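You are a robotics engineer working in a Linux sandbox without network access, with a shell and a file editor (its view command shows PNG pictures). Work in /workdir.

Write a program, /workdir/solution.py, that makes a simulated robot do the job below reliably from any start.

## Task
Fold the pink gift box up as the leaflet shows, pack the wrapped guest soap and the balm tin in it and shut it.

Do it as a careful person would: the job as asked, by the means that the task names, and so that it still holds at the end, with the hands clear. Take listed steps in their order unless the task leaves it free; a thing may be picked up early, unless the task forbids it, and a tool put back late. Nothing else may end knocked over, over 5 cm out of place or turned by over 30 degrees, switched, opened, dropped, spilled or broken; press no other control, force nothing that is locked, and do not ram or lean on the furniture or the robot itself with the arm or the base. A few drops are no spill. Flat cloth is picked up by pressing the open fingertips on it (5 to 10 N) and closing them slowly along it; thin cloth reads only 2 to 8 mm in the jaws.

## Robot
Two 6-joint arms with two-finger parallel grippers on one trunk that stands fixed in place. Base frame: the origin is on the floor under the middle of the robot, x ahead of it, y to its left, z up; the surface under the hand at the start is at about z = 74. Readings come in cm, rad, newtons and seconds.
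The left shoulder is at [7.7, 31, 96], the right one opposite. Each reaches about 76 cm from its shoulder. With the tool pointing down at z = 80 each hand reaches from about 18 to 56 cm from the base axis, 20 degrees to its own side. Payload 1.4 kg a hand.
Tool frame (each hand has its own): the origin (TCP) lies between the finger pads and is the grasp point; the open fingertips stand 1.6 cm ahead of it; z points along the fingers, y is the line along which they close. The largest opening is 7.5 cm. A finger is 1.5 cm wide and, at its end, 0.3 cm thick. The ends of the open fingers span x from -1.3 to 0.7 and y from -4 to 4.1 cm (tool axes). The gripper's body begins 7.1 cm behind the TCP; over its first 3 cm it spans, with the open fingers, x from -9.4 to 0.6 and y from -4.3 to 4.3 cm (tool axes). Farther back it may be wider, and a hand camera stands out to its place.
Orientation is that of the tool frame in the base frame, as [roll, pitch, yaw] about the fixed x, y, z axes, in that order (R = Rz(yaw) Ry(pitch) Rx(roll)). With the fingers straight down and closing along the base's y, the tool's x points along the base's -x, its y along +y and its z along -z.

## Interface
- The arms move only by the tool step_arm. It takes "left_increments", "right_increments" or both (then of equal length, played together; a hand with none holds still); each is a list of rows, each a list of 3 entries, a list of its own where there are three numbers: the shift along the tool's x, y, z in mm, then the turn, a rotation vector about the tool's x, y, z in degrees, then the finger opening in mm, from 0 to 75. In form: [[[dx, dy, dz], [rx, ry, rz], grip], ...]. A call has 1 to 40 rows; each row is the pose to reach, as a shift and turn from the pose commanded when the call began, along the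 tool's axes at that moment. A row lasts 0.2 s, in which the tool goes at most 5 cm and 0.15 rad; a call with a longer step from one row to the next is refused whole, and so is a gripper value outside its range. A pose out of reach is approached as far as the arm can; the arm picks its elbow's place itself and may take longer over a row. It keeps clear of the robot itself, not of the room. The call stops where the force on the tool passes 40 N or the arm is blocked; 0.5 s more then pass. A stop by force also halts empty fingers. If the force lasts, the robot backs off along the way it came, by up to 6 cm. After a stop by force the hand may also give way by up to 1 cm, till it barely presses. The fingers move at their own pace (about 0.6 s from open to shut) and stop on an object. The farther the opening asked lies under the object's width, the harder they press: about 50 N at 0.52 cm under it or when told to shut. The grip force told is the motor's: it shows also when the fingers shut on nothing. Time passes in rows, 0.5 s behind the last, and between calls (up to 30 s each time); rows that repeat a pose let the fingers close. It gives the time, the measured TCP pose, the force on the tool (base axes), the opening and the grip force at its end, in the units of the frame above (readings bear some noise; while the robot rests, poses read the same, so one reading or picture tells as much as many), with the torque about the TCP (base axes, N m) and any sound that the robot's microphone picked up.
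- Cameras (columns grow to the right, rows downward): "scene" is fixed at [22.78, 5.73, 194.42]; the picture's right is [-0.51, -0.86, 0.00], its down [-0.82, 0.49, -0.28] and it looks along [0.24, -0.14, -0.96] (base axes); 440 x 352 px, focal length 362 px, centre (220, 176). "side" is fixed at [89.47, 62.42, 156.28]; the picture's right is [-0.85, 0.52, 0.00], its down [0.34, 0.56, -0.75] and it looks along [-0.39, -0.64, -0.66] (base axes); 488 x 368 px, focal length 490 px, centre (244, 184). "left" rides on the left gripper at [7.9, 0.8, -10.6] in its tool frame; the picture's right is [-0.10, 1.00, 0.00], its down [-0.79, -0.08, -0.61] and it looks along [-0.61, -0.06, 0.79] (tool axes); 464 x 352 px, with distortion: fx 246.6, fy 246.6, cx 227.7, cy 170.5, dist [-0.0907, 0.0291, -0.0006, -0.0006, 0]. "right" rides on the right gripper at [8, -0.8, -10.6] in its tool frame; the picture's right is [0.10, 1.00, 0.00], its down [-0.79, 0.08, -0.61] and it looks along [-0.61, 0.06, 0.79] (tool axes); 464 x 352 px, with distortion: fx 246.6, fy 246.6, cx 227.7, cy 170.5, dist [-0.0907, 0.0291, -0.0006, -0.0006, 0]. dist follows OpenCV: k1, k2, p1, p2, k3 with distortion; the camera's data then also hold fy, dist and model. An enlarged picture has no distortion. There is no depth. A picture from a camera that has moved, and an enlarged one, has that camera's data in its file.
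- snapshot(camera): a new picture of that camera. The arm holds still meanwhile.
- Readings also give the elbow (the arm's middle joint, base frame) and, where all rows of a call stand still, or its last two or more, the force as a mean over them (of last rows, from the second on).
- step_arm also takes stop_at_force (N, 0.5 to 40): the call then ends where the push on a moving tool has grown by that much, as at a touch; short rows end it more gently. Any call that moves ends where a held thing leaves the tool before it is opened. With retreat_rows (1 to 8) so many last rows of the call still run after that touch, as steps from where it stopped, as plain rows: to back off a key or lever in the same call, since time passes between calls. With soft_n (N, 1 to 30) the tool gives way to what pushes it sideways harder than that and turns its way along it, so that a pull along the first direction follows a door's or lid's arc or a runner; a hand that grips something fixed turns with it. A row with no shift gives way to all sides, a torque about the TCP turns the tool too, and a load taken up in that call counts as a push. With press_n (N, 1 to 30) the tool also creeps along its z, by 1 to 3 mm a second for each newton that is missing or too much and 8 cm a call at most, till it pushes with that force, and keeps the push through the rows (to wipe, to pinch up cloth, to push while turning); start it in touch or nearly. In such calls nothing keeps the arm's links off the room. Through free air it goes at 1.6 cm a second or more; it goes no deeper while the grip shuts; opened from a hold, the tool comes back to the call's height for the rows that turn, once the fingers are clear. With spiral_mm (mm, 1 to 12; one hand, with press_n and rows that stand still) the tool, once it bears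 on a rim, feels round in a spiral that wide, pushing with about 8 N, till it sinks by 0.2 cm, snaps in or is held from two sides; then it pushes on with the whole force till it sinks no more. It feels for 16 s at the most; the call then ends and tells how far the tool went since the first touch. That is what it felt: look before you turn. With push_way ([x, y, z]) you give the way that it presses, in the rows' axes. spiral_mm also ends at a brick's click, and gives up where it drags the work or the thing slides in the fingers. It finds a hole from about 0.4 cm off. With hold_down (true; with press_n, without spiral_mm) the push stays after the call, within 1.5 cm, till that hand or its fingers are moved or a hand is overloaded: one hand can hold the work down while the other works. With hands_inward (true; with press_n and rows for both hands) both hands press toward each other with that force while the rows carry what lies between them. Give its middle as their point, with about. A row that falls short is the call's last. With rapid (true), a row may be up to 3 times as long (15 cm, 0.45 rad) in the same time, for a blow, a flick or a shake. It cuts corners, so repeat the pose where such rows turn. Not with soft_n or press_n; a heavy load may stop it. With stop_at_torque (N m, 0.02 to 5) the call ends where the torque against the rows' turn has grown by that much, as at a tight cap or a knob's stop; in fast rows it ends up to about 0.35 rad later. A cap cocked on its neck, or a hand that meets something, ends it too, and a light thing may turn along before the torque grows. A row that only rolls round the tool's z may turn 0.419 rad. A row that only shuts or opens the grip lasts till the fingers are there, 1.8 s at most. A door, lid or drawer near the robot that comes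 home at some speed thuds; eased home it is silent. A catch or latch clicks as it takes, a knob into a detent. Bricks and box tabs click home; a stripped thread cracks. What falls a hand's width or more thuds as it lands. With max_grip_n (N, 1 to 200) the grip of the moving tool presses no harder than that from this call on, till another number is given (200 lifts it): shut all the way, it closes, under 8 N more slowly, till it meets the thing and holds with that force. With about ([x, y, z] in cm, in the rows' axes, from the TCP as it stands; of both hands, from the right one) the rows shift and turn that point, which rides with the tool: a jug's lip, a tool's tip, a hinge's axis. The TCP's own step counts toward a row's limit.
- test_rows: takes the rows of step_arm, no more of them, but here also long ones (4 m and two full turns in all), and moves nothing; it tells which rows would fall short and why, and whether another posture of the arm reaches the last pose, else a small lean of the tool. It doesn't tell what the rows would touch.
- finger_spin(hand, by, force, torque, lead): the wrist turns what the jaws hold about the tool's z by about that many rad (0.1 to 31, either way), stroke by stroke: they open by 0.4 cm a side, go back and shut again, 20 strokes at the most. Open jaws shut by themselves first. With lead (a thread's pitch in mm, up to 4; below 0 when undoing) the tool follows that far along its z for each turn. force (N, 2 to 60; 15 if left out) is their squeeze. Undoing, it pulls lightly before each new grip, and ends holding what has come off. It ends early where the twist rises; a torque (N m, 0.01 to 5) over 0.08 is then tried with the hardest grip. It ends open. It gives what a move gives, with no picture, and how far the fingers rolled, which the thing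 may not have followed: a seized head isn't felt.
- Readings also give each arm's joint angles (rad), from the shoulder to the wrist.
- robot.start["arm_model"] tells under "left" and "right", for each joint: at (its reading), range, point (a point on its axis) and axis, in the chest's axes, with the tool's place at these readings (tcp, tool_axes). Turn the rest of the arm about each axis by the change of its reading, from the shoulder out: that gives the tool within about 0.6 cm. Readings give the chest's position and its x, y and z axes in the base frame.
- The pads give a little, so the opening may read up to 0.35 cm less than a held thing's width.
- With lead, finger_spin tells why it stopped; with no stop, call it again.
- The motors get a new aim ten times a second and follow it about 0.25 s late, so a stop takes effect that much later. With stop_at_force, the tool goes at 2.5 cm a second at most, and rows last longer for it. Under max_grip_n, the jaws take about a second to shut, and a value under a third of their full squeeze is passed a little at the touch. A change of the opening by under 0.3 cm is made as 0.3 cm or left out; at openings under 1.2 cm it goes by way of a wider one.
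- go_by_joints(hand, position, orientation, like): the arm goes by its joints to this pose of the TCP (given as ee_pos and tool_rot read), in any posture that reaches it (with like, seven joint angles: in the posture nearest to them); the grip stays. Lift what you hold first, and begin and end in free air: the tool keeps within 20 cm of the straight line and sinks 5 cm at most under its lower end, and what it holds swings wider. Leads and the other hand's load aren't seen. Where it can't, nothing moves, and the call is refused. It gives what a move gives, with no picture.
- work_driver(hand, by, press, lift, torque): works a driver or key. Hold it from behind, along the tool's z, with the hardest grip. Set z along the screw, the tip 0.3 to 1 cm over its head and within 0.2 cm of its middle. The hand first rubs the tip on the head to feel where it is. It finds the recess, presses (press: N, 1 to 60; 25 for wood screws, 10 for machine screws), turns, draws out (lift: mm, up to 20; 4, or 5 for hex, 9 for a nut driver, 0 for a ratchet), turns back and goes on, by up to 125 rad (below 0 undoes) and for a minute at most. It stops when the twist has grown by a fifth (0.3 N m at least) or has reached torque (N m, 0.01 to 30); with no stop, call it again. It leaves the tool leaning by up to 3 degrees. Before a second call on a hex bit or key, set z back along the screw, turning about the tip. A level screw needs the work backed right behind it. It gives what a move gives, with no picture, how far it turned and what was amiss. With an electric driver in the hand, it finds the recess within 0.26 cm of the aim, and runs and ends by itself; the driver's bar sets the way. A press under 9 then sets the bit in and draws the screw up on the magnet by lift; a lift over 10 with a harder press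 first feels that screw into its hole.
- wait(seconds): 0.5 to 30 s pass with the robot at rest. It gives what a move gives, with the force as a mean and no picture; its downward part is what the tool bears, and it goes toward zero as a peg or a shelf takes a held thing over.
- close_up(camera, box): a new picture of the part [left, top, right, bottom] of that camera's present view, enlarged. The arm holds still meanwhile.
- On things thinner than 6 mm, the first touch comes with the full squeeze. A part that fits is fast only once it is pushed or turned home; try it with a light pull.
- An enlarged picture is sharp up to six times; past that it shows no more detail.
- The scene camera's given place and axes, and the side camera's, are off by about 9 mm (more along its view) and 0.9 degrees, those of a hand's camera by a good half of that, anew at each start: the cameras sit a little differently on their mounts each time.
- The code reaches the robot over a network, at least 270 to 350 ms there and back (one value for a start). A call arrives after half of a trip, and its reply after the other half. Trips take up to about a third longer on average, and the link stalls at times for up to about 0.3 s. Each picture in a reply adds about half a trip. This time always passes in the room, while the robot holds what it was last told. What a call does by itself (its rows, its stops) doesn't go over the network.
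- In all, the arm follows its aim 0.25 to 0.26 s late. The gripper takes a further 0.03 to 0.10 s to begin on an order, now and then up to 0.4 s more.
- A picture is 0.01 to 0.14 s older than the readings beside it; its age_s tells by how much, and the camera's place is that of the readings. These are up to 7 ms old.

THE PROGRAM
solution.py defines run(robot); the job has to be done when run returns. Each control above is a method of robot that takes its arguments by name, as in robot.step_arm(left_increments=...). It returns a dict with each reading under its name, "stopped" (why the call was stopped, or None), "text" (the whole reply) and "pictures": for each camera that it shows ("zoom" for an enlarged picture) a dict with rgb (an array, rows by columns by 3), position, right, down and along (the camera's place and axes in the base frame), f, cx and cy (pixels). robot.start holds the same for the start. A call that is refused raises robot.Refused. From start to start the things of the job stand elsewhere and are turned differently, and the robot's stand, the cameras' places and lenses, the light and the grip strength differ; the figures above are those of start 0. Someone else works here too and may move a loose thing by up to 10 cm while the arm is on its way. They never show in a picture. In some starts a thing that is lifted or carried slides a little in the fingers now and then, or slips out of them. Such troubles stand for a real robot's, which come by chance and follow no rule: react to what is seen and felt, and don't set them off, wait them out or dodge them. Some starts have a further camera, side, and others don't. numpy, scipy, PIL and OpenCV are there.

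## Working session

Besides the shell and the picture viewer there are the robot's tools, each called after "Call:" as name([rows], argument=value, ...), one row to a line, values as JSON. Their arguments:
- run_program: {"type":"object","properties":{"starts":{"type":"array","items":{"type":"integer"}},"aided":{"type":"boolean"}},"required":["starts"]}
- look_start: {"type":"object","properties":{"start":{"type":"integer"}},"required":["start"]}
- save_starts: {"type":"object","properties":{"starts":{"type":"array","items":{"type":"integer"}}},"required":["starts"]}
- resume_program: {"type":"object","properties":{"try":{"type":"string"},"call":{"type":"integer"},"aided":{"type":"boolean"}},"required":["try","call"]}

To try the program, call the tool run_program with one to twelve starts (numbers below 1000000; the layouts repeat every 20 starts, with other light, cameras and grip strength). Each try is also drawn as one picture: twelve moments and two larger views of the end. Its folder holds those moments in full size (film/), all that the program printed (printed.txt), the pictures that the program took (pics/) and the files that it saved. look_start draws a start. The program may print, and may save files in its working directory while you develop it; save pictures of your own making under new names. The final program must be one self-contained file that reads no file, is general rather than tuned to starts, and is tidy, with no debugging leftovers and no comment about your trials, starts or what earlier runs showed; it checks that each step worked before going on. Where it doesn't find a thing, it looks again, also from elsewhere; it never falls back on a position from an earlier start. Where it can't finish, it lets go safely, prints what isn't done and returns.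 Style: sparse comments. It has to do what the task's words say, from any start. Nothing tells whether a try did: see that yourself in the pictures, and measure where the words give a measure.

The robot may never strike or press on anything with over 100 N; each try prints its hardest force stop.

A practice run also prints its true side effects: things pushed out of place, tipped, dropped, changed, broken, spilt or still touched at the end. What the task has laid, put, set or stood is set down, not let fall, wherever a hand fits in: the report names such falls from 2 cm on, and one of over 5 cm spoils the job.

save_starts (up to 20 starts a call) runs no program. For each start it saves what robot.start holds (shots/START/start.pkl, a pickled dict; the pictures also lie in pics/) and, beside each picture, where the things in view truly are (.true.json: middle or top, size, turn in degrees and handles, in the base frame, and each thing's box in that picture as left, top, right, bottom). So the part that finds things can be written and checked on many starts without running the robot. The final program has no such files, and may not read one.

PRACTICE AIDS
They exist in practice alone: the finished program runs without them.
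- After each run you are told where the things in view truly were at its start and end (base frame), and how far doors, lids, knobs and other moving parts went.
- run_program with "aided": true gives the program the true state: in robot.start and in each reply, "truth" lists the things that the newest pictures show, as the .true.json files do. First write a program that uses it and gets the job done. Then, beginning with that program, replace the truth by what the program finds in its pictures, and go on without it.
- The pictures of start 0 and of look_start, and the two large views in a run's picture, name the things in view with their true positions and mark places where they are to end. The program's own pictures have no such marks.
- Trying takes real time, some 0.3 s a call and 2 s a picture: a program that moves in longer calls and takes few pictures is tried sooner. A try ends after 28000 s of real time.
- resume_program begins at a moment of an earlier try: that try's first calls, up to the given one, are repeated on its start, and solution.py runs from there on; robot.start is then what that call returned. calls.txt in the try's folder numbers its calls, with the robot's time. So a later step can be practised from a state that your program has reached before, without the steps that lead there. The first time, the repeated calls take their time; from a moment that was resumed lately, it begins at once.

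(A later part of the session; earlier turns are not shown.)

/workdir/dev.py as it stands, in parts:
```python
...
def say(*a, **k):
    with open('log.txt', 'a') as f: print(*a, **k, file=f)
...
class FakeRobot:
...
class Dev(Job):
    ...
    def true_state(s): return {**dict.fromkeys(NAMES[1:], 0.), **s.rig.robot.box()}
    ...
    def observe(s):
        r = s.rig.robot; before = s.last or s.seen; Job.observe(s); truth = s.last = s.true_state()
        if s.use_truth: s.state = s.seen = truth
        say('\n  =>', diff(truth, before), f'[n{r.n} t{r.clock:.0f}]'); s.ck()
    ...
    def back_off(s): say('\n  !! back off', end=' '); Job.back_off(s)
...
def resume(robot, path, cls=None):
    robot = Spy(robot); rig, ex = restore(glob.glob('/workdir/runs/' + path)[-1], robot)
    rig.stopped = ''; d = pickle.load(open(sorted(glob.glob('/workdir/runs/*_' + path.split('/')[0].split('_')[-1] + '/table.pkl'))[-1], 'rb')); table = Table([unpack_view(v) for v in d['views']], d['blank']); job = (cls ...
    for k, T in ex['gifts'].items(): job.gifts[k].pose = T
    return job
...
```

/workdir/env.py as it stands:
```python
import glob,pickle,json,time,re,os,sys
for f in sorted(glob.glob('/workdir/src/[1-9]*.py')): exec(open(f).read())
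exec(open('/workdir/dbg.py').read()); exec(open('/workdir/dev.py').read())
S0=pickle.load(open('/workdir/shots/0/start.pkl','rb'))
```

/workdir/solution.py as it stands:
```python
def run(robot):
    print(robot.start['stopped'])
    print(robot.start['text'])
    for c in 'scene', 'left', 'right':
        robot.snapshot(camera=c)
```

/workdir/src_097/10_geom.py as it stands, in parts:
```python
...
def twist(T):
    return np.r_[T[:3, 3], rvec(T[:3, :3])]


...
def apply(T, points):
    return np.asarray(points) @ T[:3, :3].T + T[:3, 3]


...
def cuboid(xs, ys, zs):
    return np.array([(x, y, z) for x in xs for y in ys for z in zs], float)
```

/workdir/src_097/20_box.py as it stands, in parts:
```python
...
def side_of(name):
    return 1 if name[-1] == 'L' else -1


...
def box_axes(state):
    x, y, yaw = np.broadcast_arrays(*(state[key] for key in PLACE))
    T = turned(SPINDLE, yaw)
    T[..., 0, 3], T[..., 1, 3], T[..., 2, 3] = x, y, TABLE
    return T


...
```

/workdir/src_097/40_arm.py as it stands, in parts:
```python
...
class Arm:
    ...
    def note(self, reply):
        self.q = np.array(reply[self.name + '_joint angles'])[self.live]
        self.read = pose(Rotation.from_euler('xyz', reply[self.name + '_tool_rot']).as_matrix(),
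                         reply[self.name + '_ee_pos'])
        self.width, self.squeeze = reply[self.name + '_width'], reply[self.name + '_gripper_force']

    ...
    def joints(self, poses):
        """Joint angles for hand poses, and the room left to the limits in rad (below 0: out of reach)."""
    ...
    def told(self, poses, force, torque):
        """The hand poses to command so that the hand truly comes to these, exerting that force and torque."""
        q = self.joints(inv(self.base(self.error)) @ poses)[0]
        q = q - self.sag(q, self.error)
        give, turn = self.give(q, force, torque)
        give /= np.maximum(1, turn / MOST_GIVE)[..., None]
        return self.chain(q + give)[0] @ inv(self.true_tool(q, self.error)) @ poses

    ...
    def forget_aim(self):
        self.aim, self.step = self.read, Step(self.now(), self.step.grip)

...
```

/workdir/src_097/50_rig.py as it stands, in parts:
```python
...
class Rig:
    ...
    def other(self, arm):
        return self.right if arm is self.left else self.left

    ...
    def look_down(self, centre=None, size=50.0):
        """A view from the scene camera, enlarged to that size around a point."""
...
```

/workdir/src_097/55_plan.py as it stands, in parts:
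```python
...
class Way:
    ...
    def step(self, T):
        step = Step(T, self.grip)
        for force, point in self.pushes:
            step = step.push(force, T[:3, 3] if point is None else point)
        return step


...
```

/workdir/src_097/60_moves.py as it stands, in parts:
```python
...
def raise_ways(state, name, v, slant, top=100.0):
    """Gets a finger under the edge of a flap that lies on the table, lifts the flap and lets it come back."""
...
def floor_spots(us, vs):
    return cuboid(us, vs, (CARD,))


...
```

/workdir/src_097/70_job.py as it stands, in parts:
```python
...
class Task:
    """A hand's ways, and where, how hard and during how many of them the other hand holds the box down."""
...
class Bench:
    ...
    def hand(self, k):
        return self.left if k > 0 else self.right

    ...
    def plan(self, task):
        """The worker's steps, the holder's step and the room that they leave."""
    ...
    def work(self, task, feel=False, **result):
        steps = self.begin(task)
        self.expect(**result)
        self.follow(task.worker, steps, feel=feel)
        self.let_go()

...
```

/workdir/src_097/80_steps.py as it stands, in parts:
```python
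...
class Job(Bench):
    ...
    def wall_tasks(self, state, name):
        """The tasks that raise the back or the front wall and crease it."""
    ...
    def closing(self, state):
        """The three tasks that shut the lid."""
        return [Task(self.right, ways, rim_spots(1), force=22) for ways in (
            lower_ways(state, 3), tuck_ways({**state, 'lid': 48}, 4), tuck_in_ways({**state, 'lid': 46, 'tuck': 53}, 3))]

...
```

Call:
resume_program(try="097_start217", call=387, aided=true)

```text
start 217: the program ran to its end; ended at 1158 s after 3 calls; force stops 0; side effects: gift box is still touched; gift box front is still touched; picture: runs/103_start217/film.png
truly, at the start (base frame, cm): pink gift box middle [27.7, -22.4, 74.1], turned -54.0 degrees; wrapped guest soap middle [33.1, 11.9, 75.4], turned 133.0 degrees; pink gift box inside top [28.0, -22.2, 74.3], turned -54.0 degrees; balm tin middle [26.7, 18.8, 75.3], turned 133.0 degrees; pink gift box back wall middle [35.0, -17.1, 74.1], turned to -0.0 degrees (shut 90.0, open 0.0); pink gift box right back ear middle [41.4, -26.1, 74.1], turned to 0.0 degrees (shut 90.0, open 0.0); pink gift box right outer wall middle [34.9, -32.3, 74.1], turned to -0.0 degrees (shut 90.0, open 0.0); pink gift box front wall middle [20.4, -27.7, 74.1], turned to 0.0 degrees (shut 90.0, open 0.0); pink gift box right wall top middle [37.1, -35.3, 74.1], turned to 0.0 degrees (shut 90.0, open 0.0); pink gift box lid middle [42.2, -11.8, 74.1], turned to -0.0 degrees (shut 90.0, open 0.0); pink gift box right front ear middle [27.0, -36.5, 74.1], turned to -0.0 degrees (shut 90.0, open 0.0); pink gift box left back ear middle [28.4, -8.3, 74.1], turned to 0.0 degrees (shut 90.0, open 0.0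); pink gift box right lid wing middle [48.2, -20.1, 74.1], turned to 0.0 degrees (shut 90.0, open 0.0); pink gift box left outer wall middle [20.5, -12.5, 74.1], turned to -0.0 degrees (shut 90.0, open 0.0); pink gift box right inner wall middle [39.3, -38.3, 74.1], turned to 0.0 degrees (shut 90.0, open 0.0); pink gift box left front ear middle [14.0, -18.7, 74.1], turned to -0.0 degrees (shut 90.0, open 0.0)
truly, at the end (base frame, cm): pink gift box middle [38.2, -24.5, 74.6], turned -149.0 degrees; wrapped guest soap middle [33.1, 11.9, 75.4], turned 133.0 degrees; pink gift box inside top [38.4, -24.8, 74.7], turned -149.0 degrees; balm tin middle [26.7, 18.8, 75.3], turned 133.0 degrees; pink gift box front wall middle [33.7, -16.9, 76.1], turned to 14.1 degrees (shut 90.0, open 0.0); pink gift box back wall middle [41.9, -30.6, 77.2], turned to 68.4 degrees (shut 90.0, open 0.0); pink gift box left front ear middle [43.2, -11.3, 76.1], turned to 0.0 degrees (shut 90.0, open 0.0); pink gift box right back ear middle [32.7, -36.5, 76.9], turned to -11.0 degrees (shut 90.0, open 0.0); pink gift box right outer wall middle [27.7, -30.8, 74.6], turned to 0.2 degrees (shut 90.0, open 0.0); pink gift box right wall top middle [24.5, -32.7, 74.6], turned to 0.2 degrees (shut 90.0, open 0.0); pink gift box lid middle [43.8, -33.7, 85.3], turned to 3.0 degrees (shut 90.0, open 0.0); pink gift box right front ear middle [24.3, -22.7, 76.1], turned to -0.1 degrees (shut 90.0, open 0.0); pink gift box right lid wing middle [35.0, -39.0, 85.3], turned to -1.3 degrees (shut 90.0, open 0.0); pink gift box left outer wall middle [48.7, -18.1, 74.6], turned to 0.2 degrees (shut 90.0, open 0.0); pink gift box left back ear middle [51.5, -25.3, 76.9], turned to -11.3 degrees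 (shut 90.0, open 0.0); pink gift box right inner wall middle [21.4, -34.6, 74.7], turned to -0.1 degrees (shut 90.0, open 0.0)
truly, parts that move: pink gift box back wall turns from 90 (shut) to 0 (open) degrees: -0 at the start, -0 to 76.6 on the way, 68.4 at the end; pink gift box right back ear turns from 90 (shut) to 0 (open) degrees: 0 at the start, -16 to 0 on the way, -11 at the end; pink gift box right outer wall turns from 90 (shut) to 0 (open) degrees: -0 at the start, -0 to 4.9 on the way, 0.2 at the end; pink gift box front wall turns from 90 (shut) to 0 (open) degrees: 0 at the start, 0 to 26.5 on the way, 14.1 at the end; pink gift box right wall top turns from 90 (shut) to 0 (open) degrees: 0 at the start, 0 to 0.3 on the way, 0.2 at the end; pink gift box lid turns from 90 (shut) to 0 (open) degrees: -0 at the start, -5.7 to 16.8 on the way, 3 at the end; pink gift box right front ear turns from 90 (shut) to 0 (open) degrees: -0 at the start, -0.1 to 0.1 on the way, -0.1 at the end; pink gift box left back ear turns from 90 (shut) to 0 (open) degrees: 0 at the start, -16 to 0 on the way, -11.3 at the end
stopped in row 2 (left hand): the arm was blocked (hand on something outside); the commanded pose is now the measured one
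clock: 1156.5
left_ee_pos: [33.99, -14.88, 80.93]
left_tool_rot: [-2.127, -0.281, -2.576]
left_wrist_force: [-0.5, 0.9, 0.7]
left_wrist_torque: [0.18, 0.04, 0.05]
left_width: 4.02
left_gripper_force: 0.3
left_joint angles: [0.846, 0.805, 0.0, 2.082, -0.759, 1.288, 1.726]
left_elbow: [19.91, 14.29, 114.3]
right_ee_pos: [35.99, -29.0, 76.73]
right_tool_rot: [-3.122, 0.592, -2.313]
right_wrist_force: [-0.9, 0.2, 1.8]
right_wrist_torque: [0.08, -0.08, 0.03]
right_width: 0.0
right_gripper_force: 44.2
right_joint angles: [-0.112, 0.304, 0.0, 2.519, -0.073, 1.115, -0.843]
right_elbow: [15.81, -31.1, 121.19]
left joints allow a turn about the tool's z of: [3.84, -0.175]
right joints allow a turn about the tool's z of: [3.142, -1.222]
chest position: [-0.01, 0.0, 96.0]
chest axes: [[1.0, 0.0, 0.0], [0.0, 1.0, 0.0], [0.0, 0.0, 1.0]]
stops so far: 2
stopped in row 2 (left hand): the arm was blocked (hand on something outside); the commanded pose is now the measured one
```

```bash
cd /workdir; sed -n 135,249p src/50_rig.py
```

```text
            half = frame / 2 * min(1, whole.f * size / whole.depth(centre) / whole.h)
            middle = np.clip(whole.project(np.asarray(centre)), half, frame - half)
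            picture = self.robot.close_up(camera='scene', box=[*map(float, middle - half), *map(float, middle + half)])
            picture = picture['pictures']['zoom']
        view = View(picture, self.scene_pose)
        view.hide(self.left.hulls() + self.right.hulls() + [BEAM], 2)
        return view

    def rest_pose(self, arm):
        return Step(pose(rz(20 * arm.side) @ ry(-20) @ DOWN, (33, 48 * arm.side, TABLE + 20)), 7.5)

    def rest(self, *arms, clear=10.0):
        self.travel({arm: self.rest_pose(arm) for arm in arms or self.arms}, clear)


class Calibration:
    """Learns the errors of both arms and all cameras from pictures of the flat blank and of the fingertips."""

    def __init__(self, rig):
        self.rig, self.sights, self.tips = rig, [], []
        self.scene_start = camera_pose(rig.scene_picture)

    def run(self):
        """Returns the blank's place, or None if the blank was not seen well or did not stay there."""
        rig = self.rig
        self.blank, score = find_blank(rig.look_down())
        centre = apply(box_axes(self.blank), (4, 0, 0))
        if score < 0.4 or not self.sight(None, rig.look_down(centre, 56)):
            return None
        for arm in rig.right, rig.left:
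            good = 0
            for goal in self.viewpoints(arm, centre):
                rig.travel({arm: Step(goal, 7.5)}, 7)
                if self.sight(arm, rig.look(arm)):
                    good += 1
                    if good < 3 and self.has_moved(centre):
                        good = 0
                        break
                    if good == 1:
                        self.see_fingers(arm, goal)
                    if good < 3:
                        self.solve()
            rig.rest(arm)
            if good < 4 or self.has_moved(centre):
                return None
        return self.solve()

    def has_moved(self, centre):
        state = Tracker([self.rig.look_down(centre, 70)], self.blank, self.blank, []).run()
        return (abs(place_of(state) - place_of(self.blank)) > (0.9, 0.9, 3)).any()

    def viewpoints(self, arm, centre):
        goals, k = [], -arm.side
        for yaw, tilt, lean, distance in ((10, 10, 0, 32), (0, 0, 20, 27), (0, 40, 10, 25), (45, 15, -10, 25),
                                          (90, 5, 10, 27), (90, 30, 15, 28), (60, 35, 20, 27)):
            R = rx(k * tilt) @ ry(-lean) @ rz(k * yaw) @ DOWN
            eye = pose(R) @ inv(TIP) @ arm.mount
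            T = pose(R, centre - eye[:3, 3] - distance * eye[:3, 2])
            T = shift(z=max(0, 6 - lowest(T))) @ T
            moves = cuboid(range(-16, 17, 2), range(-24, 25, 2), range(0, 13, 3))
            poses = np.array([shift(*m) @ T for m in moves[np.argsort(norm(moves, axis=1))]])
            poses = poses[arm.joints(poses)[1] > 0.12]
            goals += [P for P in poses[:200] if beam_gap(P) > 3.5][:1]
        return goals

    def sight(self, arm, view):
        start, guesses = view.T, [find_blank(view, self.blank)[0], self.blank]
        for seen in guesses[::-1] if sum(a is arm for a, *_ in self.sights) >= 2 else guesses:
            view.T = start
            H = locate_camera(view, seen)
            if H is not None:
                scatter = inv(H) / 4 + np.diag([0.03] * 3 + [0.001] * 3) ** 2
                posture = (arm.q, arm.loads(arm.q)) if arm else None
                self.sights.append((arm, posture, inv(view.T) @ box_axes(seen), np.linalg.cholesky(inv(scatter)).T))
                return True
        return False

    def see_fingers(self, arm, goal):
        for grip, box, k in (7.5, [110, 110, 200, 190], -1), (7.5, [255, 110, 345, 190], 1), (0, [185, 110, 275, 190], 0):
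            if grip != arm.step.grip:
                self.rig.move({arm: [Step(goal, grip)]}, hold=4)
            ray = fingertip_ray(self.rig.robot.close_up(camera=arm.name, box=box)['pictures']['zoom'])
            if ray is not None:
                self.tips.append((arm, (0.6, k * (arm.width / 2 + 0.13), 1.4), ray))

    def solve(self):
        """Fits all errors at once; returns the blank's place."""
        arms, blank = self.rig.arms, self.blank
        scatter = np.r_[ERROR_SPREAD, ERROR_SPREAD, [1.0] * 3, [0.016] * 3, 10, 10, 10]

        def unpack(x):
            x = x * scatter
            return (dict(zip(arms, x[:42].reshape(2, 21) + USUAL_ERROR)), self.scene_start @ nudge(x[42:48]),
                    {key: blank[key] + d for key, d in zip(('x', 'y', 'yaw'), x[48:])})

        def misfit(x):
            errors, scene, state = unpack(x)
            to_box, parts = inv(box_axes(state)), [x]
            for arm, posture, box_seen, weight in self.sights:
                eye = scene
                if arm:
                    eye = arm.true_tool(posture[0], errors[arm], posture[1]) @ arm.mount @ nudge(errors[arm][15:])
                parts.append(weight @ twist(box_seen @ to_box @ eye))
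            for arm, tip, ray in self.tips:
                p = apply(inv(arm.mount @ nudge(errors[arm][15:])), tip)
                parts.append((p[:2] / p[2] - ray) / 0.002)
            return np.concatenate(parts)

        fit = least_squares(misfit, np.zeros(len(scatter)), method='lm', max_nfev=4 * len(scatter))
        errors, self.rig.scene_pose, self.blank = unpack(fit.x)
        for arm in arms:
            arm.error = errors[arm]
        return self.blank
```

```bash
cd /workdir; cat mk.sh; cat ex/front.py ex/go.py; cat >> dev.py <<'E'
class Verbose(Dev):
    def must(s, paths, **o):
        try: Job.must(s, paths, **o)
        finally:
            if s.following:
                w = s.following[0]; r = s.rig.robot.last; t = s.true_state(); B = box_axes(s.state)[:3, :3]; goal = paths[w][-1]
                low = lambda T, g: min(apply(T, cuboid((0,), (-g / 2, g / 2), (0,))), key=lambda p: p[2])
                e = twist(inv(w.read) @ w.aim); name = s.tag.split(' ', 1)[1]
                say('\n   v%d a%.0f' % (s.rig.robot.n, t.get(name, 0)), 'tip', (B.T @ (low(w.now(), w.width) - low(goal.pose, goal.grip))).round(1), 'z%.1f' % (low(w.now(), w.width)[2] - TABLE),
                    'rot%.0f' % np.degrees(norm(twist(inv(goal.pose) @ w.now())[3:])), 'lead%.1f/%.2f' % (norm(e[:3]), norm(e[3:])), 'q', w.q.round(2), 'F', (B.T @ r[w.name + '_wrist_force']).round(0), 'want', (B.T @ -goal.force).round(0), end=' ')
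def adopt(robot, path, cls=Verbose):
    job = resume(robot, path, cls)
    for arm in job.rig.arms: arm.note(robot.start); arm.forget_aim(); arm.step.grip = 7.5 if arm.width > 7 else arm.step.grip
    job.rig.look_down(); job.state = job.seen = job.true_state(); job.observe(); return job
E
cat > ex/x1.py <<'E'
def run(robot):
    job = adopt(robot, '098_start217/ck_0211.pkl'); job.tag = 'raise_wall front'
    try: job.work(job.wall_tasks(job.state, 'front')[0], front=45)
    except Trouble as t: print(t); job.back_off()
    job.observe()
E
./mk.sh x1
```

```text
#!/bin/bash
# mk.sh [experiment]: build solution.py
if [ -z "$1" ]; then cat src/*.py > solution.py; else (echo "import os; os.environ['OMP_NUM_THREADS']=os.environ['OPENBLAS_NUM_THREADS']='1'"; cat src/[1-9]*.py dev.py ex/$1.py) > solution.py; fi
python -m py_compile solution.py
python /workdir/lint.py
def run(robot):
    job = fresh(robot); ns = job.next_step
    def nxt():
        r = ns()
        return None if job.state['front'] > 30 or job.tries['raise_wall', 'front'] >= 4 else r
    job.next_step = nxt; finish(job)
def run(robot): finish(auto_resume(robot))
```

Call:
resume_program(try="097_start217", call=223, aided=true)

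```text
start 217: the program ran to its end; ended at 686 s after 48 calls; force stops 0; side effects: none; picture: runs/104_start217/film.png
truly, at the start (base frame, cm): pink gift box middle [27.7, -22.4, 74.1], turned -54.0 degrees; wrapped guest soap middle [33.1, 11.9, 75.4], turned 133.0 degrees; pink gift box inside top [28.0, -22.2, 74.3], turned -54.0 degrees; balm tin middle [26.7, 18.8, 75.3], turned 133.0 degrees; pink gift box back wall middle [35.0, -17.1, 74.1], turned to -0.0 degrees (shut 90.0, open 0.0); pink gift box right back ear middle [41.4, -26.1, 74.1], turned to 0.0 degrees (shut 90.0, open 0.0); pink gift box right outer wall middle [34.9, -32.3, 74.1], turned to -0.0 degrees (shut 90.0, open 0.0); pink gift box front wall middle [20.4, -27.7, 74.1], turned to 0.0 degrees (shut 90.0, open 0.0); pink gift box right wall top middle [37.1, -35.3, 74.1], turned to 0.0 degrees (shut 90.0, open 0.0); pink gift box lid middle [42.2, -11.8, 74.1], turned to -0.0 degrees (shut 90.0, open 0.0); pink gift box right front ear middle [27.0, -36.5, 74.1], turned to -0.0 degrees (shut 90.0, open 0.0); pink gift box left back ear middle [28.4, -8.3, 74.1], turned to 0.0 degrees (shut 90.0, open 0.0); pink gift box right lid wing middle [48.2, -20.1, 74.1], turned to 0.0 degrees (shut 90.0, open 0.0); pink gift box left outer wall middle [20.5, -12.5, 74.1], turned to -0.0 degrees (shut 90.0, open 0.0); pink gift box right inner wall middle [39.3, -38.3, 74.1], turned to 0.0 degrees (shut 90.0, open 0.0); pink gift box left front ear middle [14.0, -18.7, 74.1], turned to -0.0 degrees (shut 90.0, open 0.0)
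truly, at the end (base frame, cm): pink gift box middle [39.5, -25.7, 74.1], turned -141.0 degrees; wrapped guest soap middle [33.1, 11.9, 75.4], turned 133.0 degrees; pink gift box inside top [39.7, -26.0, 74.3], turned -141.0 degrees; balm tin middle [26.7, 18.8, 75.3], turned 133.0 degrees; pink gift box right lid wing middle [37.3, -39.2, 85.9], turned to 0.1 degrees (shut 90.0, open 0.0); pink gift box tuck flap middle [47.0, -34.9, 94.0], turned to -1.3 degrees (shut 90.0, open 0.0); pink gift box lid middle [45.2, -32.7, 86.0], turned to -5.6 degrees (shut 90.0, open 0.0); pink gift box right back ear middle [35.5, -38.1, 77.2], turned to -16.0 degrees (shut 90.0, open 0.0); pink gift box right inner wall middle [24.3, -38.2, 74.2], turned to -0.0 degrees (shut 90.0, open 0.0); pink gift box right wall top middle [27.1, -35.9, 74.2], turned to 0.2 degrees (shut 90.0, open 0.0); pink gift box right outer wall middle [30.0, -33.5, 74.2], turned to 0.1 degrees (shut 90.0, open 0.0); pink gift box right front ear middle [25.3, -25.8, 74.5], turned to 0.1 degrees (shut 90.0, open 0.0); pink gift box back wall middle [43.6, -30.7, 77.5], turned to 76.5 degrees (shut 90.0, open 0.0); pink gift box left lid wing middle [53.1, -26.2, 85.9], turned to 0.2 degrees (shut 90.0, open 0.0); pink gift box front wall middle [33.7, -18.8, 74.5], turned to 6.6 degrees (shut 90.0, open 0.0); pink gift box left front ear middle [42.3, -11.8, 74.5], turned to -0.0 degrees (shut 90.0, open 0.0)
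truly, parts that move: pink gift box back wall turns from 90 (shut) to 0 (open) degrees: -0 at the start, -0 to 150.1 on the way, 76.5 at the end; pink gift box right back ear turns from 90 (shut) to 0 (open) degrees: 0 at the start, -36.5 to 0.2 on the way, -16 at the end; pink gift box right outer wall turns from 90 (shut) to 0 (open) degrees: -0 at the start, -0 to 0.2 on the way, 0.1 at the end; pink gift box front wall turns from 90 (shut) to 0 (open) degrees: 0 at the start, 0 to 17.9 on the way, 6.6 at the end; pink gift box right wall top turns from 90 (shut) to 0 (open) degrees: 0 at the start, 0 to 0.3 on the way, 0.2 at the end; pink gift box lid turns from 90 (shut) to 0 (open) degrees: -0 at the start, -20.4 to 15.6 on the way, -5.6 at the end; pink gift box right front ear turns from 90 (shut) to 0 (open) degrees: -0 at the start, -0 to 0.1 on the way, 0.1 at the end; pink gift box left back ear turns from 90 (shut) to 0 (open) degrees: 0 at the start, -36.5 to 0.3 on the way, -16 at the end
a move was cut short
```

```bash
cd /workdir; cat runs/104_start217/log.txt | sed 's/  */ /g'
```

```text
 => [n218 t601]
room [0.4 0.4 0.3 0.9] [1.1 0.6 0.4 0.5] 
 v227 a0 tip [-0.1 -0. 0.2] z0.3 rot0 lead0.2/0.00 q [0.98 1.1 0.98 0.87 1.56 1.63] F [ 4. -1. 1.] want [0. 0. 0.] 
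 v228 a0 tip [-0.2 0.1 -0.1] z-0.0 rot1 lead1.0/0.02 q [0.98 1.12 0.97 0.88 1.56 1.63] F [ 7. -1. 2.] want [0. 0. 2.] 
 v229 a0 tip [-0.3 0.3 -0. ] z0.0 rot1 lead1.3/0.05 q [0.97 1.14 0.93 0.9 1.57 1.62] F [ 0. -0. 2.] want [-2. 0. 2.] 
 v230 a-0 tip [ 0.1 0.5 -0. ] z0.0 rot1 lead4.6/0.18 q [0.97 1.22 0.76 0.98 1.58 1.62] F [-1. -0. 1.] want [-7. 0. 2.] 
 v231 a0 tip [-0.9 0.6 -0.5] z-0.4 rot3 lead5.8/0.22 q [0.98 0.88 1.47 0.35 1.61 1.62] F [4. 0. 2.] want [-7. 0. 2.] 
 v232 a1 tip [-0.2 0.4 0.2] z0.3 rot1 lead3.8/0.15 q [ 0.99 0.72 1.91 -0.29 1.63 1.62] F [-1. 0. 2.] want [-7. 0. 2.] 
 v233 a1 tip [-0.1 -0. 0. ] z0.1 rot1 lead0.9/0.01 q [ 1. 0.73 1.92 -0.3 1.62 1.63] F [-1. 1. 10.] want [0. 0. 1.] 
 v234 a1 tip [ 0.3 -0. -0.2] z0.2 rot0 lead0.3/0.01 q [ 1. 0.7 1.93 -0.23 1.62 1.63] F [ 2. 1. -2.] want [0. 0. 0.] 
 v235 a1 tip [-0.1 0.1 -0. ] z0.4 rot0 lead0.2/0.01 q [0.99 0.82 1.55 0.31 1.6 1.63] F [-8. 1. 2.] want [0. 0. 0.] 
 v236 a1 tip [ 0. -0.1 -0. ] z0.0 rot0 lead0.1/0.01 q [0.98 1.11 0.98 0.87 1.57 1.63] F [-11. 1. 2.] want [0. 0. 0.] 
 v237 a1 tip [ 0. -0.1 -0.1] z-0.1 rot0 lead1.2/0.03 q [0.98 1.12 0.97 0.87 1.57 1.63] F [ 4. -2. 3.] want [0. 0. 2.] 
 v238 a1 tip [-0.3 -0.2 -0.1] z-0.0 rot1 lead1.4/0.05 q [0.98 1.14 0.91 0.92 1.57 1.63] F [10. -1. 2.] want [-2. 0. 2.] 
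 v239 a1 tip [ 0.1 0.3 -0.1] z-0.1 rot1 lead4.7/0.18 q [0.98 1.22 0.76 0.97 1.58 1.62] F [-19. 2. 3.] want [-7. 0. 2.] 
 v240 a3 tip [-0.1 0.4 0.2] z0.2 rot1 lead4.4/0.17 q [0.92 0.89 1.48 0.28 1.42 1.62] F [ 4. -0. 2.] want [-7. 0. 2.] 
 v241 a4 tip [-0.1 0.2 0.2] z0.3 rot1 lead3.7/0.15 q [ 0.93 0.76 1.88 -0.27 1.45 1.68] F [-3. 2. 4.] want [-7. 0. 2.] 
 v242 a6 tip [0.2 0.2 0.4] z0.4 rot1 lead2.3/0.09 q [ 0.95 0.78 2.17 -0.89 1.52 1.72] F [-4. 0. 4.] want [-7. 0. 2.] 
 v243 a18 tip [0.9 0.9 1. ] z1.4 rot3 lead6.0/0.19 q [ 0.94 0.78 2.14 -0.89 1.53 1.72] F [-8. 1. -0.] want [-8. 0. -2.] [244]>> stopped in row 2 (left hand): the arm was blocked (hand on something outside) 
 v244 a6 tip [-0.4 0.7 -1. ] z0.7 rot2 lead0.0/0.00 q [ 0.94 0.78 2.11 -0.79 1.53 1.72] F [-1. 0. -2.] want [-4. 0. -3.] lag0.0 
 !! back off 
 err259 front-7 
 => front=7 x=37.6 y=-25.6 [n259 t685]
```

```bash
cd /workdir; export OMP_NUM_THREADS=1 OPENBLAS_NUM_THREADS=1; ls runs/104_start217 | head; cat > t82.py <<'E'
from env import *
job=resume(FakeRobot(S0),'104_start217/ck_0218.pkl')
task=job.wall_tasks(job.state,'front')[0]
steps,hold,room=job.plan(task)
arm=task.worker
prev=None
for i,s in enumerate(steps):
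    T=arm.told(s.pose,s.force,s.torque); T0=arm.told(s.pose,0*UP,0*UP)
    e=twist(inv(T0@inv(TIP))@T@inv(TIP))
    d=twist(inv(prev[0])@s.pose) if prev else np.zeros(6)
    dc=twist(inv(prev[1])@T) if prev else np.zeros(6)
    print(i,'g%.1f'%s.grip,'lead %.1f %.2f'%(norm(e[:3]),norm(e[3:])),'step %.1f %.2f'%(norm(d[:3]),norm(d[3:])),'cmd %.1f %.2f'%(norm(dc[:3]),norm(dc[3:])),'qcmd',arm.joints(T)[0].round(2),room[i].round(1))
    prev=(s.pose,T)
E
python t82.py
```

```text
calls.txt
ck_0218.key
ck_0218.pkl
ck_0259.key
ck_0259.pkl
film
film.png
log.txt
obs_0259.pkl
pics
0 g7.2 lead 0.0 0.00 step 0.0 0.00 cmd 0.0 0.00 qcmd [0.98 1.08 0.95 0.92 1.56 1.62] [1.1 2.  0.4 2.5]
1 g7.2 lead 0.0 0.00 step 2.0 0.00 cmd 2.0 0.00 qcmd [0.98 1.11 0.97 0.87 1.56 1.62] [1.2 2.  0.8 6. ]
2 g7.2 lead 1.3 0.03 step 0.0 0.00 cmd 1.3 0.03 qcmd [0.98 1.13 0.98 0.87 1.57 1.62] [1.2 1.9 1.1 6. ]
3 g7.2 lead 1.1 0.04 step 0.5 0.00 cmd 2.3 0.06 qcmd [0.98 1.15 0.92 0.85 1.58 1.63] [1.  2.  0.6 6. ]
4 g7.2 lead 4.8 0.19 step 1.3 0.00 cmd 5.4 0.15 qcmd [0.97 1.22 0.73 0.82 1.59 1.65] [0.4 2.3 0.3 6. ]
5 g7.2 lead 4.8 0.17 step 1.1 0.31 cmd 3.3 0.30 qcmd [0.98 0.87 1.46 0.15 1.62 1.65] [1.6 1.4 0.3 5.2]
6 g7.2 lead 4.0 0.14 step 1.1 0.31 cmd 2.9 0.27 qcmd [ 0.99  0.73  1.9  -0.42  1.66  1.64] [1.7 0.6 0.6 3.8]
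7 g7.2 lead 0.9 0.03 step 0.2 0.00 cmd 5.2 0.16 qcmd [ 1.    0.73  1.94 -0.31  1.63  1.62] [1.7 0.5 1.3 3.8]
8 g7.2 lead 0.0 0.00 step 1.6 0.07 cmd 1.2 0.04 qcmd [ 1.    0.69  1.94 -0.22  1.62  1.63] [1.7 0.4 1.3 4.6]
9 g7.2 lead 0.0 0.00 step 1.0 0.28 cmd 1.7 0.28 qcmd [0.99 0.83 1.54 0.31 1.59 1.63] [1.7 1.2 1.1 5.7]
10 g7.2 lead 0.0 0.00 step 1.4 0.28 cmd 2.1 0.28 qcmd [0.98 1.11 0.97 0.87 1.56 1.62] [1.2 2.  0.8 6. ]
11 g7.2 lead 1.3 0.03 step 0.0 0.00 cmd 1.3 0.03 qcmd [0.98 1.13 0.98 0.87 1.57 1.62] [1.2 1.9 1.1 6. ]
12 g7.2 lead 1.1 0.04 step 0.5 0.00 cmd 2.3 0.06 qcmd [0.98 1.15 0.92 0.85 1.58 1.63] [1.  2.  0.6 6. ]
13 g7.2 lead 4.8 0.19 step 1.3 0.00 cmd 5.4 0.15 qcmd [0.97 1.22 0.73 0.82 1.59 1.65] [0.4 2.3 0.3 6. ]
14 g7.2 lead 4.6 0.17 step 1.1 0.36 cmd 3.2 0.33 qcmd [0.91 0.88 1.48 0.11 1.44 1.65] [1.6 2.1 1.  4.3]
15 g7.2 lead 3.9 0.14 step 1.0 0.28 cmd 2.5 0.25 qcmd [ 0.92  0.76  1.87 -0.4   1.49  1.7 ] [1.4 1.3 1.1 3.1]
16 g7.2 lead 2.8 0.10 step 1.1 0.30 cmd 2.6 0.25 qcmd [ 0.94  0.79  2.15 -0.96  1.56  1.73] [1.3 0.5 1.7 1.5]
17 g7.2 lead 7.4 0.23 step 0.9 0.00 cmd 5.8 0.15 qcmd [ 0.94  0.77  2.09 -1.03  1.56  1.75] [1.2 0.6 1.5 1.9]
18 g7.2 lead 5.9 0.18 step 1.6 0.00 cmd 0.8 0.06 qcmd [ 0.94  0.74  2.07 -0.93  1.52  1.75] [1.3 0.8 1.3 0.9]
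19 g4.0 lead 4.5 0.14 step 0.2 0.18 cmd 1.5 0.16 qcmd [ 0.9   0.78  2.07 -0.93  1.39  1.86] [0.8 1.3 1.1 2.6]
20 g3.2 lead 3.8 0.12 step 1.4 0.00 cmd 0.8 0.02 qcmd [ 0.9   0.77  2.03 -0.86  1.39  1.86] [0.8 1.5 0.9 3.2]
21 g3.2 lead 3.4 0.11 step 1.9 0.14 cmd 2.2 0.15 qcmd [ 0.88  0.77  1.82 -0.51  1.34  1.82] [1.  2.3 0.8 3.4]
22 g3.2 lead 2.2 0.08 step 1.9 0.14 cmd 2.5 0.17 qcmd [ 0.87  0.86  1.56 -0.16  1.31  1.77] [1.1 3.1 0.8 3.5]
23 g3.2 lead 1.9 0.06 step 2.3 0.00 cmd 2.7 0.03 qcmd [ 0.88  0.79  1.7  -0.22  1.28  1.76] [1.1 2.7 0.7 3.1]
24 g3.3 lead 0.0 0.00 step 2.5 0.00 cmd 4.5 0.06 qcmd [ 0.88  0.77  1.84 -0.27  1.27  1.75] [1.2 2.2 1.4 1.5]
25 g3.3 lead 0.0 0.00 step 3.3 0.00 cmd 3.3 0.00 qcmd [ 0.87  0.65  1.95 -0.26  1.27  1.75] [1.2 2.2 1.8 5.1]
```

```bash
cd /workdir; grep -oh "blocked ([^)]*)" runs/*/log.txt runs/*/printed.txt | sort | uniq -c; grep -n "blocked" runs/0[89]*/log.txt | sed 's/  */ /g' | awk -F'>>' '{print substr($1,1,32) "..." substr($1,length($1)-70) substr($2,1,70)}' | head -30
```

```text
     26 blocked (hand on something outside)
```

```bash
cd /workdir; grep -h "raise_wall front" -A8 runs/09[1248]*/log.txt runs/088*/log.txt | grep -o "room.* lag[0-9.]*" | grep " 0 0 0 " | sed 's/  */ /g' | cut -c1-170 | head -40
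```

```text
room [1.7 2.4 0.6 0.9] [1.1 1. 0.5 1.1] 0 0 0 0 1 1 1 1 1 1 1 1 1 2 2 7 20 26 36 40 66 96 73 47 47 lag1.7
room [1.7 2.2 2. 1. ] [1.4 1.3 0.4 0.7] 0 0 0 -0 1 1 1 1 1 1 1 1 1 2 5 8 14 22 35 40 60 88 66 43 43 lag1.4
room [1.8 2.5 0.4 0.9] [1.2 0.7 0.4 0.8] 0 0 0 0 1 1 1 1 1 1 1 1 1 4 4 7 15 18 32 38 60 88 65 43 43 lag1.5
room [1.8 1.8 0.4 0.9] [1.4 0.6 0.4 0.6] 0 0 0 0 1 1 1 1 1 1 1 1 1 2 2 8 13 14 26 37 69 94 70 46 46 lag1.6
room [1.7 2.5 0.5 0.9] [0.9 1.2 0.5 0.9] 0 0 0 0 1 1 1 1 1 1 1 1 0 1 2 7 15 19 33 44 71 92 72 45 45 lag1.1
room [1.6 2.8 0.6 1. ] [1.1 1. 0.5 0.9] 0 0 0 0 1 1 1 1 1 1 1 1 1 2 5 8 20 27 36 39 63 92 70 45 45 lag1.7
room [1.7 2.6 0.4 0.9] [1. 0.6 0.3 0.6] 0 0 0 0 1 1 1 1 1 1 1 1 1 4 4 8 15 18 30 60 79 98 75 49 49 lag1.2
room [0.9 3. 0. 1. ] [1.2 0.8 0.2 0.4] 0 0 0 0 1 1 1 1 1 1 1 1 1 2 2 4 14 20 36 44 72 93 69 45 45 lag1.0
room [0.6 1.6 0.3 1. ] [2. 0.8 0.2 0.3] 0 0 0 0 0 1 1 1 1 1 1 1 1 2 4 6 8 20 36 44 68 90 68 44 44 lag0.7
room [1.6 2.5 0.4 0.9] [1.3 1.1 0.4 1. ] 0 0 0 0 1 2 1 1 1 1 1 1 1 3 4 7 15 20 32 40 67 91 69 45 45 lag1.6
room [0.6 3.3 0.3 0.9] [0.7 1. 0.2 0.8] 0 0 0 0 1 1 1 1 1 1 1 1 [193]>> stopped in row 2 (right hand): the force on the tool passed its limit at 40 N (the readings are fr
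room [0.4 3.1 0.5 1. ] [1. 0.8 0.4 0.9] 0 0 0 0 1 1 1 1 1 1 1 1 1 2 2 5 16 19 32 39 69 94 69 46 46 lag1.5
room [1.7 2.6 0.6 1. ] [1. 1.1 0.4 1. ] 0 0 0 0 1 1 1 1 1 1 1 1 1 2 3 8 12 21 35 39 64 93 69 46 46 lag1.5
room [1.5 1.3 0.5 0.9] [1.3 0.8 0.5 0.8] 0 0 0 0 1 1 1 1 1 1 1 1 1 3 4 7 16 20 34 39 66 93 70 46 46 lag1.6
room [1.5 2.6 2. 1. ] [1.3 1.6 0.5 0.6] 0 0 0 -0 1 1 1 1 1 1 1 1 1 2 2 4 17 21 35 41 69 92 70 45 45 lag1.4
room [1.2 2. 2. 1. ] [1.5 1.8 0.5 1.5] 0 0 0 0 1 1 1 1 1 1 1 1 1 2 2 6 14 17 35 38 60 92 69 45 45 lag1.6
room [1.7 2.3 0.5 1. ] [1.4 1.4 0.4 0.9] 0 0 0 0 1 1 1 1 1 1 1 1 1 2 2 6 14 20 36 39 58 91 69 44 44 lag1.5
room [1.4 2.7 0.4 0.9] [0.8 0.6 0.4 0.8] 0 0 0 0 1 1 1 1 1 1 1 1 1 4 4 8 14 15 27 40 69 94 69 46 46 lag1.5
room [1.7 1.9 0.6 1. ] [1.5 1.2 0.6 0.8] 0 0 0 0 1 1 1 1 1 1 1 1 1 2 2 4 15 18 31 39 63 93 70 46 46 lag1.4
room [1.7 2.1 0.5 1. ] [1. 0.8 0.5 0.8] 0 0 0 0 1 1 1 1 1 1 1 1 1 2 2 6 15 25 36 40 64 91 69 45 45 lag1.5
room [0.6 2. 0.1 0.9] [ 1.8 0.8 -0.1 -0.1] 0 0 0 0 1 1 1 1 1 1 1 1 1 4 4 6 17 20 32 41 67 92 67 45 45 lag1.3
room [1.4 4.2 0.2 1. ] [1.5 0.5 0.1 0.5] 0 0 0 0 1 1 1 1 1 1 1 1 1 2 2 7 14 18 35 43 74 95 75 48 47 lag1.3
room [ 0.4 1.4 0.5 -0. ] [1.8 0.5 0.4 0.5] 0 0 0 0 1 2 2 1 1 1 1 1 1 2 2 6 8 18 35 54 75 92 69 46 46 lag1.0
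room [ 0.5 3.9 0.5 -0. ] [1.5 0.6 0.4 1.1] 0 0 0 0 1 4 5 1 1 1 1 1 1 2 2 6 15 32 44 56 75 97 73 48 48 lag0.8
room [ 1.1 0.5 1.1 -0. ] [0.9 2.2 0.4 0.4] 0 0 0 -0 0 1 1 1 1 1 1 1 1 2 2 4 17 34 40 43 59 89 64 44 44 lag1.7
room [ 1.9 2.8 0.3 -0. ] [0.3 0.9 0.1 0.6] 0 0 0 0 1 1 1 1 1 1 1 1 1 2 2 6 [198]>> stopped in row 2 (right hand): the force on the tool passed its limit at 40 N (the read
room [ 1.5 1.1 0.3 -0. ] [1. 0.4 0.4 0.3] 0 0 0 0 1 1 1 1 1 1 1 1 1 4 3 6 18 31 43 51 77 97 69 48 48 lag1.6
room [ 1.6 1.8 0.6 -0. ] [1. 0.8 0.5 0.6] 0 0 0 -0 1 1 1 1 1 1 1 1 1 2 2 6 24 41 46 56 76 95 72 47 47 lag2.0
room [ 1.1 2.1 2. -0. ] [0.8 0.4 0.6 0. ] 0 0 0 0 1 1 1 1 1 1 1 1 1 2 2 5 15 36 44 54 75 94 70 46 46 lag1.8
```

```bash
cd /workdir; grep -l "blocked (" runs/*/log.txt runs/*/printed.txt; grep -h -B1 "blocked (" runs/0[6-9]*/log.txt | sed 's/  */ /g' | cut -c1-260 | head -30; grep -c "force on the tool" runs/09*/log.txt runs/088*/log.txt | grep -v ":0"
```

```text
runs/073_start17/log.txt
runs/074_start17/log.txt
runs/104_start217/log.txt
runs/034_start4/printed.txt
runs/036_start4/printed.txt
runs/038_start4/printed.txt
runs/048_start4/printed.txt
runs/050_start4/printed.txt
runs/061_start4/printed.txt
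runs/069_start4/printed.txt
runs/102_start217/printed.txt
runs/103_start217/printed.txt
 => back=78 x=36.6 y=-23.6 yaw=-58.0 [n202 t480]
room [0.5 1.1 2. 1. ] [0.6 0.8 0.6 0. ] 0 0 0 0 1 1 1 1 1 1 1 1 1 1 2 4 17 [227]>> stopped in row 4 (left hand): the arm was blocked (hand on something outside) 6 
--
resumed /workdir/runs/073_start17/ck_0202.key
room [0.5 1. 2. 1. ] [0.6 0.8 0.6 0. ] 0 0 0 0 0 1 1 1 1 1 1 1 1 1 4 5 17 [227]>> stopped in row 4 (left hand): the arm was blocked (hand on something outside) 6 
runs/092_start33/log.txt:2
runs/092_start38/log.txt:1
runs/088_start2/log.txt:1
```

```bash
cd /workdir; export OMP_NUM_THREADS=1 OPENBLAS_NUM_THREADS=1; grep -n "^#\|=>" runs/094_start36/log.txt | sed 's/  */ /g' | cut -c1-60 | grep -o "# [a-z_]* [a-zA-Z ]*\|\[n[0-9]*" | tr '\n' ' '; cat > t83.py <<'E'
from env import *
def show(job,task,tag):
    steps,hold,room=job.plan(task)
    arm=task.worker
    def lead(arm,s):
        T=arm.told(s.pose,s.force,s.torque); T0=arm.told(s.pose,0*UP,0*UP)
        e=twist(inv(T0@inv(TIP))@T@inv(TIP)); dq=arm.joints(T)[0]-arm.joints(T0)[0]
        return '%.1f/%.2f/%.2f'%(norm(e[:3]),norm(e[3:]),abs(dq).max())
    print(tag,' '.join(lead(arm,s) for s in steps if norm(s.force)>3),'| hold',hold and lead(job.rig.other(arm),hold))
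import sys
log=open('runs/094_start36/log.txt').read()
for m in re.finditer(r'\[n(\d+) t\d+\]\n# (\w+) (\w+(?: ear\w)?)',log):
    n,op,name=int(m[1]),m[2],m[3]
    job=resume(FakeRobot(S0),'094_start36/ck_%04d.pkl'%n)
    s=job.state
    if op=='crease_wall': show(job,job.wall_tasks(s,name)[-1],op+name)
    if op=='raise_side': show(job,Task(job.hand(side_of(name)),raise_ways(s,name,0,4),floor_spots((-2,0),(-2*side_of(name),-5*side_of(name)))),op+name)
    if op=='lower_lid':
        for t in job.closing(s): show(job,t,op)
E
python t83.py
```

```text
# raise_wall back drag  [n63 [n78 [n92 [n107 [n148 # crease_wall back room  # raise_wall front drag  [n208 [n249 # crease_wall front room  [n282 # fold_ear front earL carry  [n298 [n326 # fold_ear back earL room  [n356 # fold_ear front earR room  [n386 # fold_ear back earR carry  [n402 [n430 # raise_side outerL room  [n470 # roll_side innerL room  [n515 # lock_side topL  [n533 # raise_side outerR room  [n573 # roll_side innerR room  [n604 # lock_side topR  [n622 # pack tin spot  [n649 [n662 # pack soap spot  [n690 [n704 # fold_wing wingL room  [n732 # fold_wing wingL room  [n758 # fold_wing wingR carry  [n774 [n800 # fold_wing wingR room  [n827 # lower_lid lid room  [n852 # crease_tuck tuck room  [n883 # tuck_in tuck room  [n913 # press_lid lid  [n928 crease_wallback 1.1/0.05/0.04 1.0/0.04/0.03 0.7/0.02/0.02 0.6/0.02/0.01 0.5/0.01/0.02 1.5/0.03/0.03 3.1/0.08/0.07 4.7/0.13/0.12 5.6/0.16/0.15 2.2/0.06/0.05 | hold 8.5/0.24/0.18
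crease_wallfront 2.5/0.08/0.06 2.5/0.08/0.06 1.2/0.04/0.03 0.4/0.01/0.01 1.0/0.02/0.02 5.1/0.14/0.06 6.9/0.17/0.08 8.8/0.22/0.10 4.6/0.11/0.05 1.3/0.03/0.02 | hold 5.3/0.17/0.08
raise_sideouterL 1.1/0.04/0.04 2.5/0.10/0.07 1.9/0.07/0.05 1.1/0.05/0.03 1.1/0.04/0.04 2.5/0.10/0.07 1.9/0.07/0.05 1.2/0.05/0.04 0.7/0.03/0.02 1.4/0.06/0.04 | hold 4.5/0.13/0.06
raise_sideouterR 1.2/0.05/0.04 2.1/0.09/0.08 2.0/0.08/0.07 1.6/0.07/0.05 1.2/0.05/0.04 2.1/0.09/0.08 2.0/0.08/0.07 1.7/0.07/0.05 1.3/0.06/0.03 1.9/0.09/0.05 | hold 9.4/0.26/0.10
lower_lid  | hold 10.4/0.27/0.24
lower_lid 2.1/0.08/0.07 3.1/0.12/0.08 3.3/0.13/0.07 2.7/0.10/0.06 2.4/0.10/0.05 2.3/0.09/0.05 2.2/0.09/0.05 | hold 10.9/0.28/0.23
lower_lid 1.0/0.04/0.04 2.0/0.08/0.06 2.7/0.11/0.08 1.9/0.08/0.06 1.3/0.05/0.05 0.7/0.01/0.03 2.2/0.08/0.06 3.4/0.13/0.09 4.1/0.15/0.11 5.2/0.19/0.14 | hold 11.2/0.29/0.25
```

```bash
cd /workdir; grep -h -B1 "force on the tool" runs/09[2-8]*/log.txt runs/088*/log.txt runs/091*/log.txt | sed 's/  */ /g' | cut -c1-230; for s in 200 201 203 214 219; do echo $s; cat runs/097_start$s/printed.txt; done
```

```text
 => lid=-8 feR=85 oR=45 tR=3 [n692 t1871]
# roll_side innerR room [1.1 1.8 2. 0.6] [1. 2.3 0.8 2.7] 46/3/1 69/3/1 90/9/6 90/37/12 90/66/11 90/92/9 90/100/18 90/100/36 90/99/50 90/99/61 90/81/86 lag1.0 [711]>> stopped in row 3 (left hand): the force on the tool passed its 
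--
 => wL=-1 x=35.6 y=-13.9 [n788 t2078]
# pack tin spot [-0.1 -0.1] spot [-0.1 -0.1] [803]>> stopped in row 4 (left hand): the force on the tool passed its limit at 40 N (the readings are from after the 
--
 => back=79 x=40.7 y=-16.8 yaw=-71.2 [n173 t429]
room [0.6 3.3 0.3 0.9] [0.7 1. 0.2 0.8] 0 0 0 0 1 1 1 1 1 1 1 1 [193]>> stopped in row 2 (right hand): the force on the tool passed its limit at 40 N (the readings are from after the 1 lag0.4 
--
 => back=88 lid=-7 tuck=-1 beL=-18 beR=-18 y=-10.1 [n173 t389]
# raise_wall front room [ 1.9 2.8 0.3 -0. ] [0.3 0.9 0.1 0.6] 0 0 0 0 1 1 1 1 1 1 1 1 1 2 2 6 [198]>> stopped in row 2 (right hand): the force on the tool passed its limit at 40 N (the readings are from after the 1 lag0.7 
200
Trying again: a move was cut short
The box is folded, packed and shut.
201
Trying again: a move was cut short
The box is folded, packed and shut.
203
The box is folded, packed and shut.
214
The box is folded, packed and shut.
219
The box is folded, packed and shut.
```

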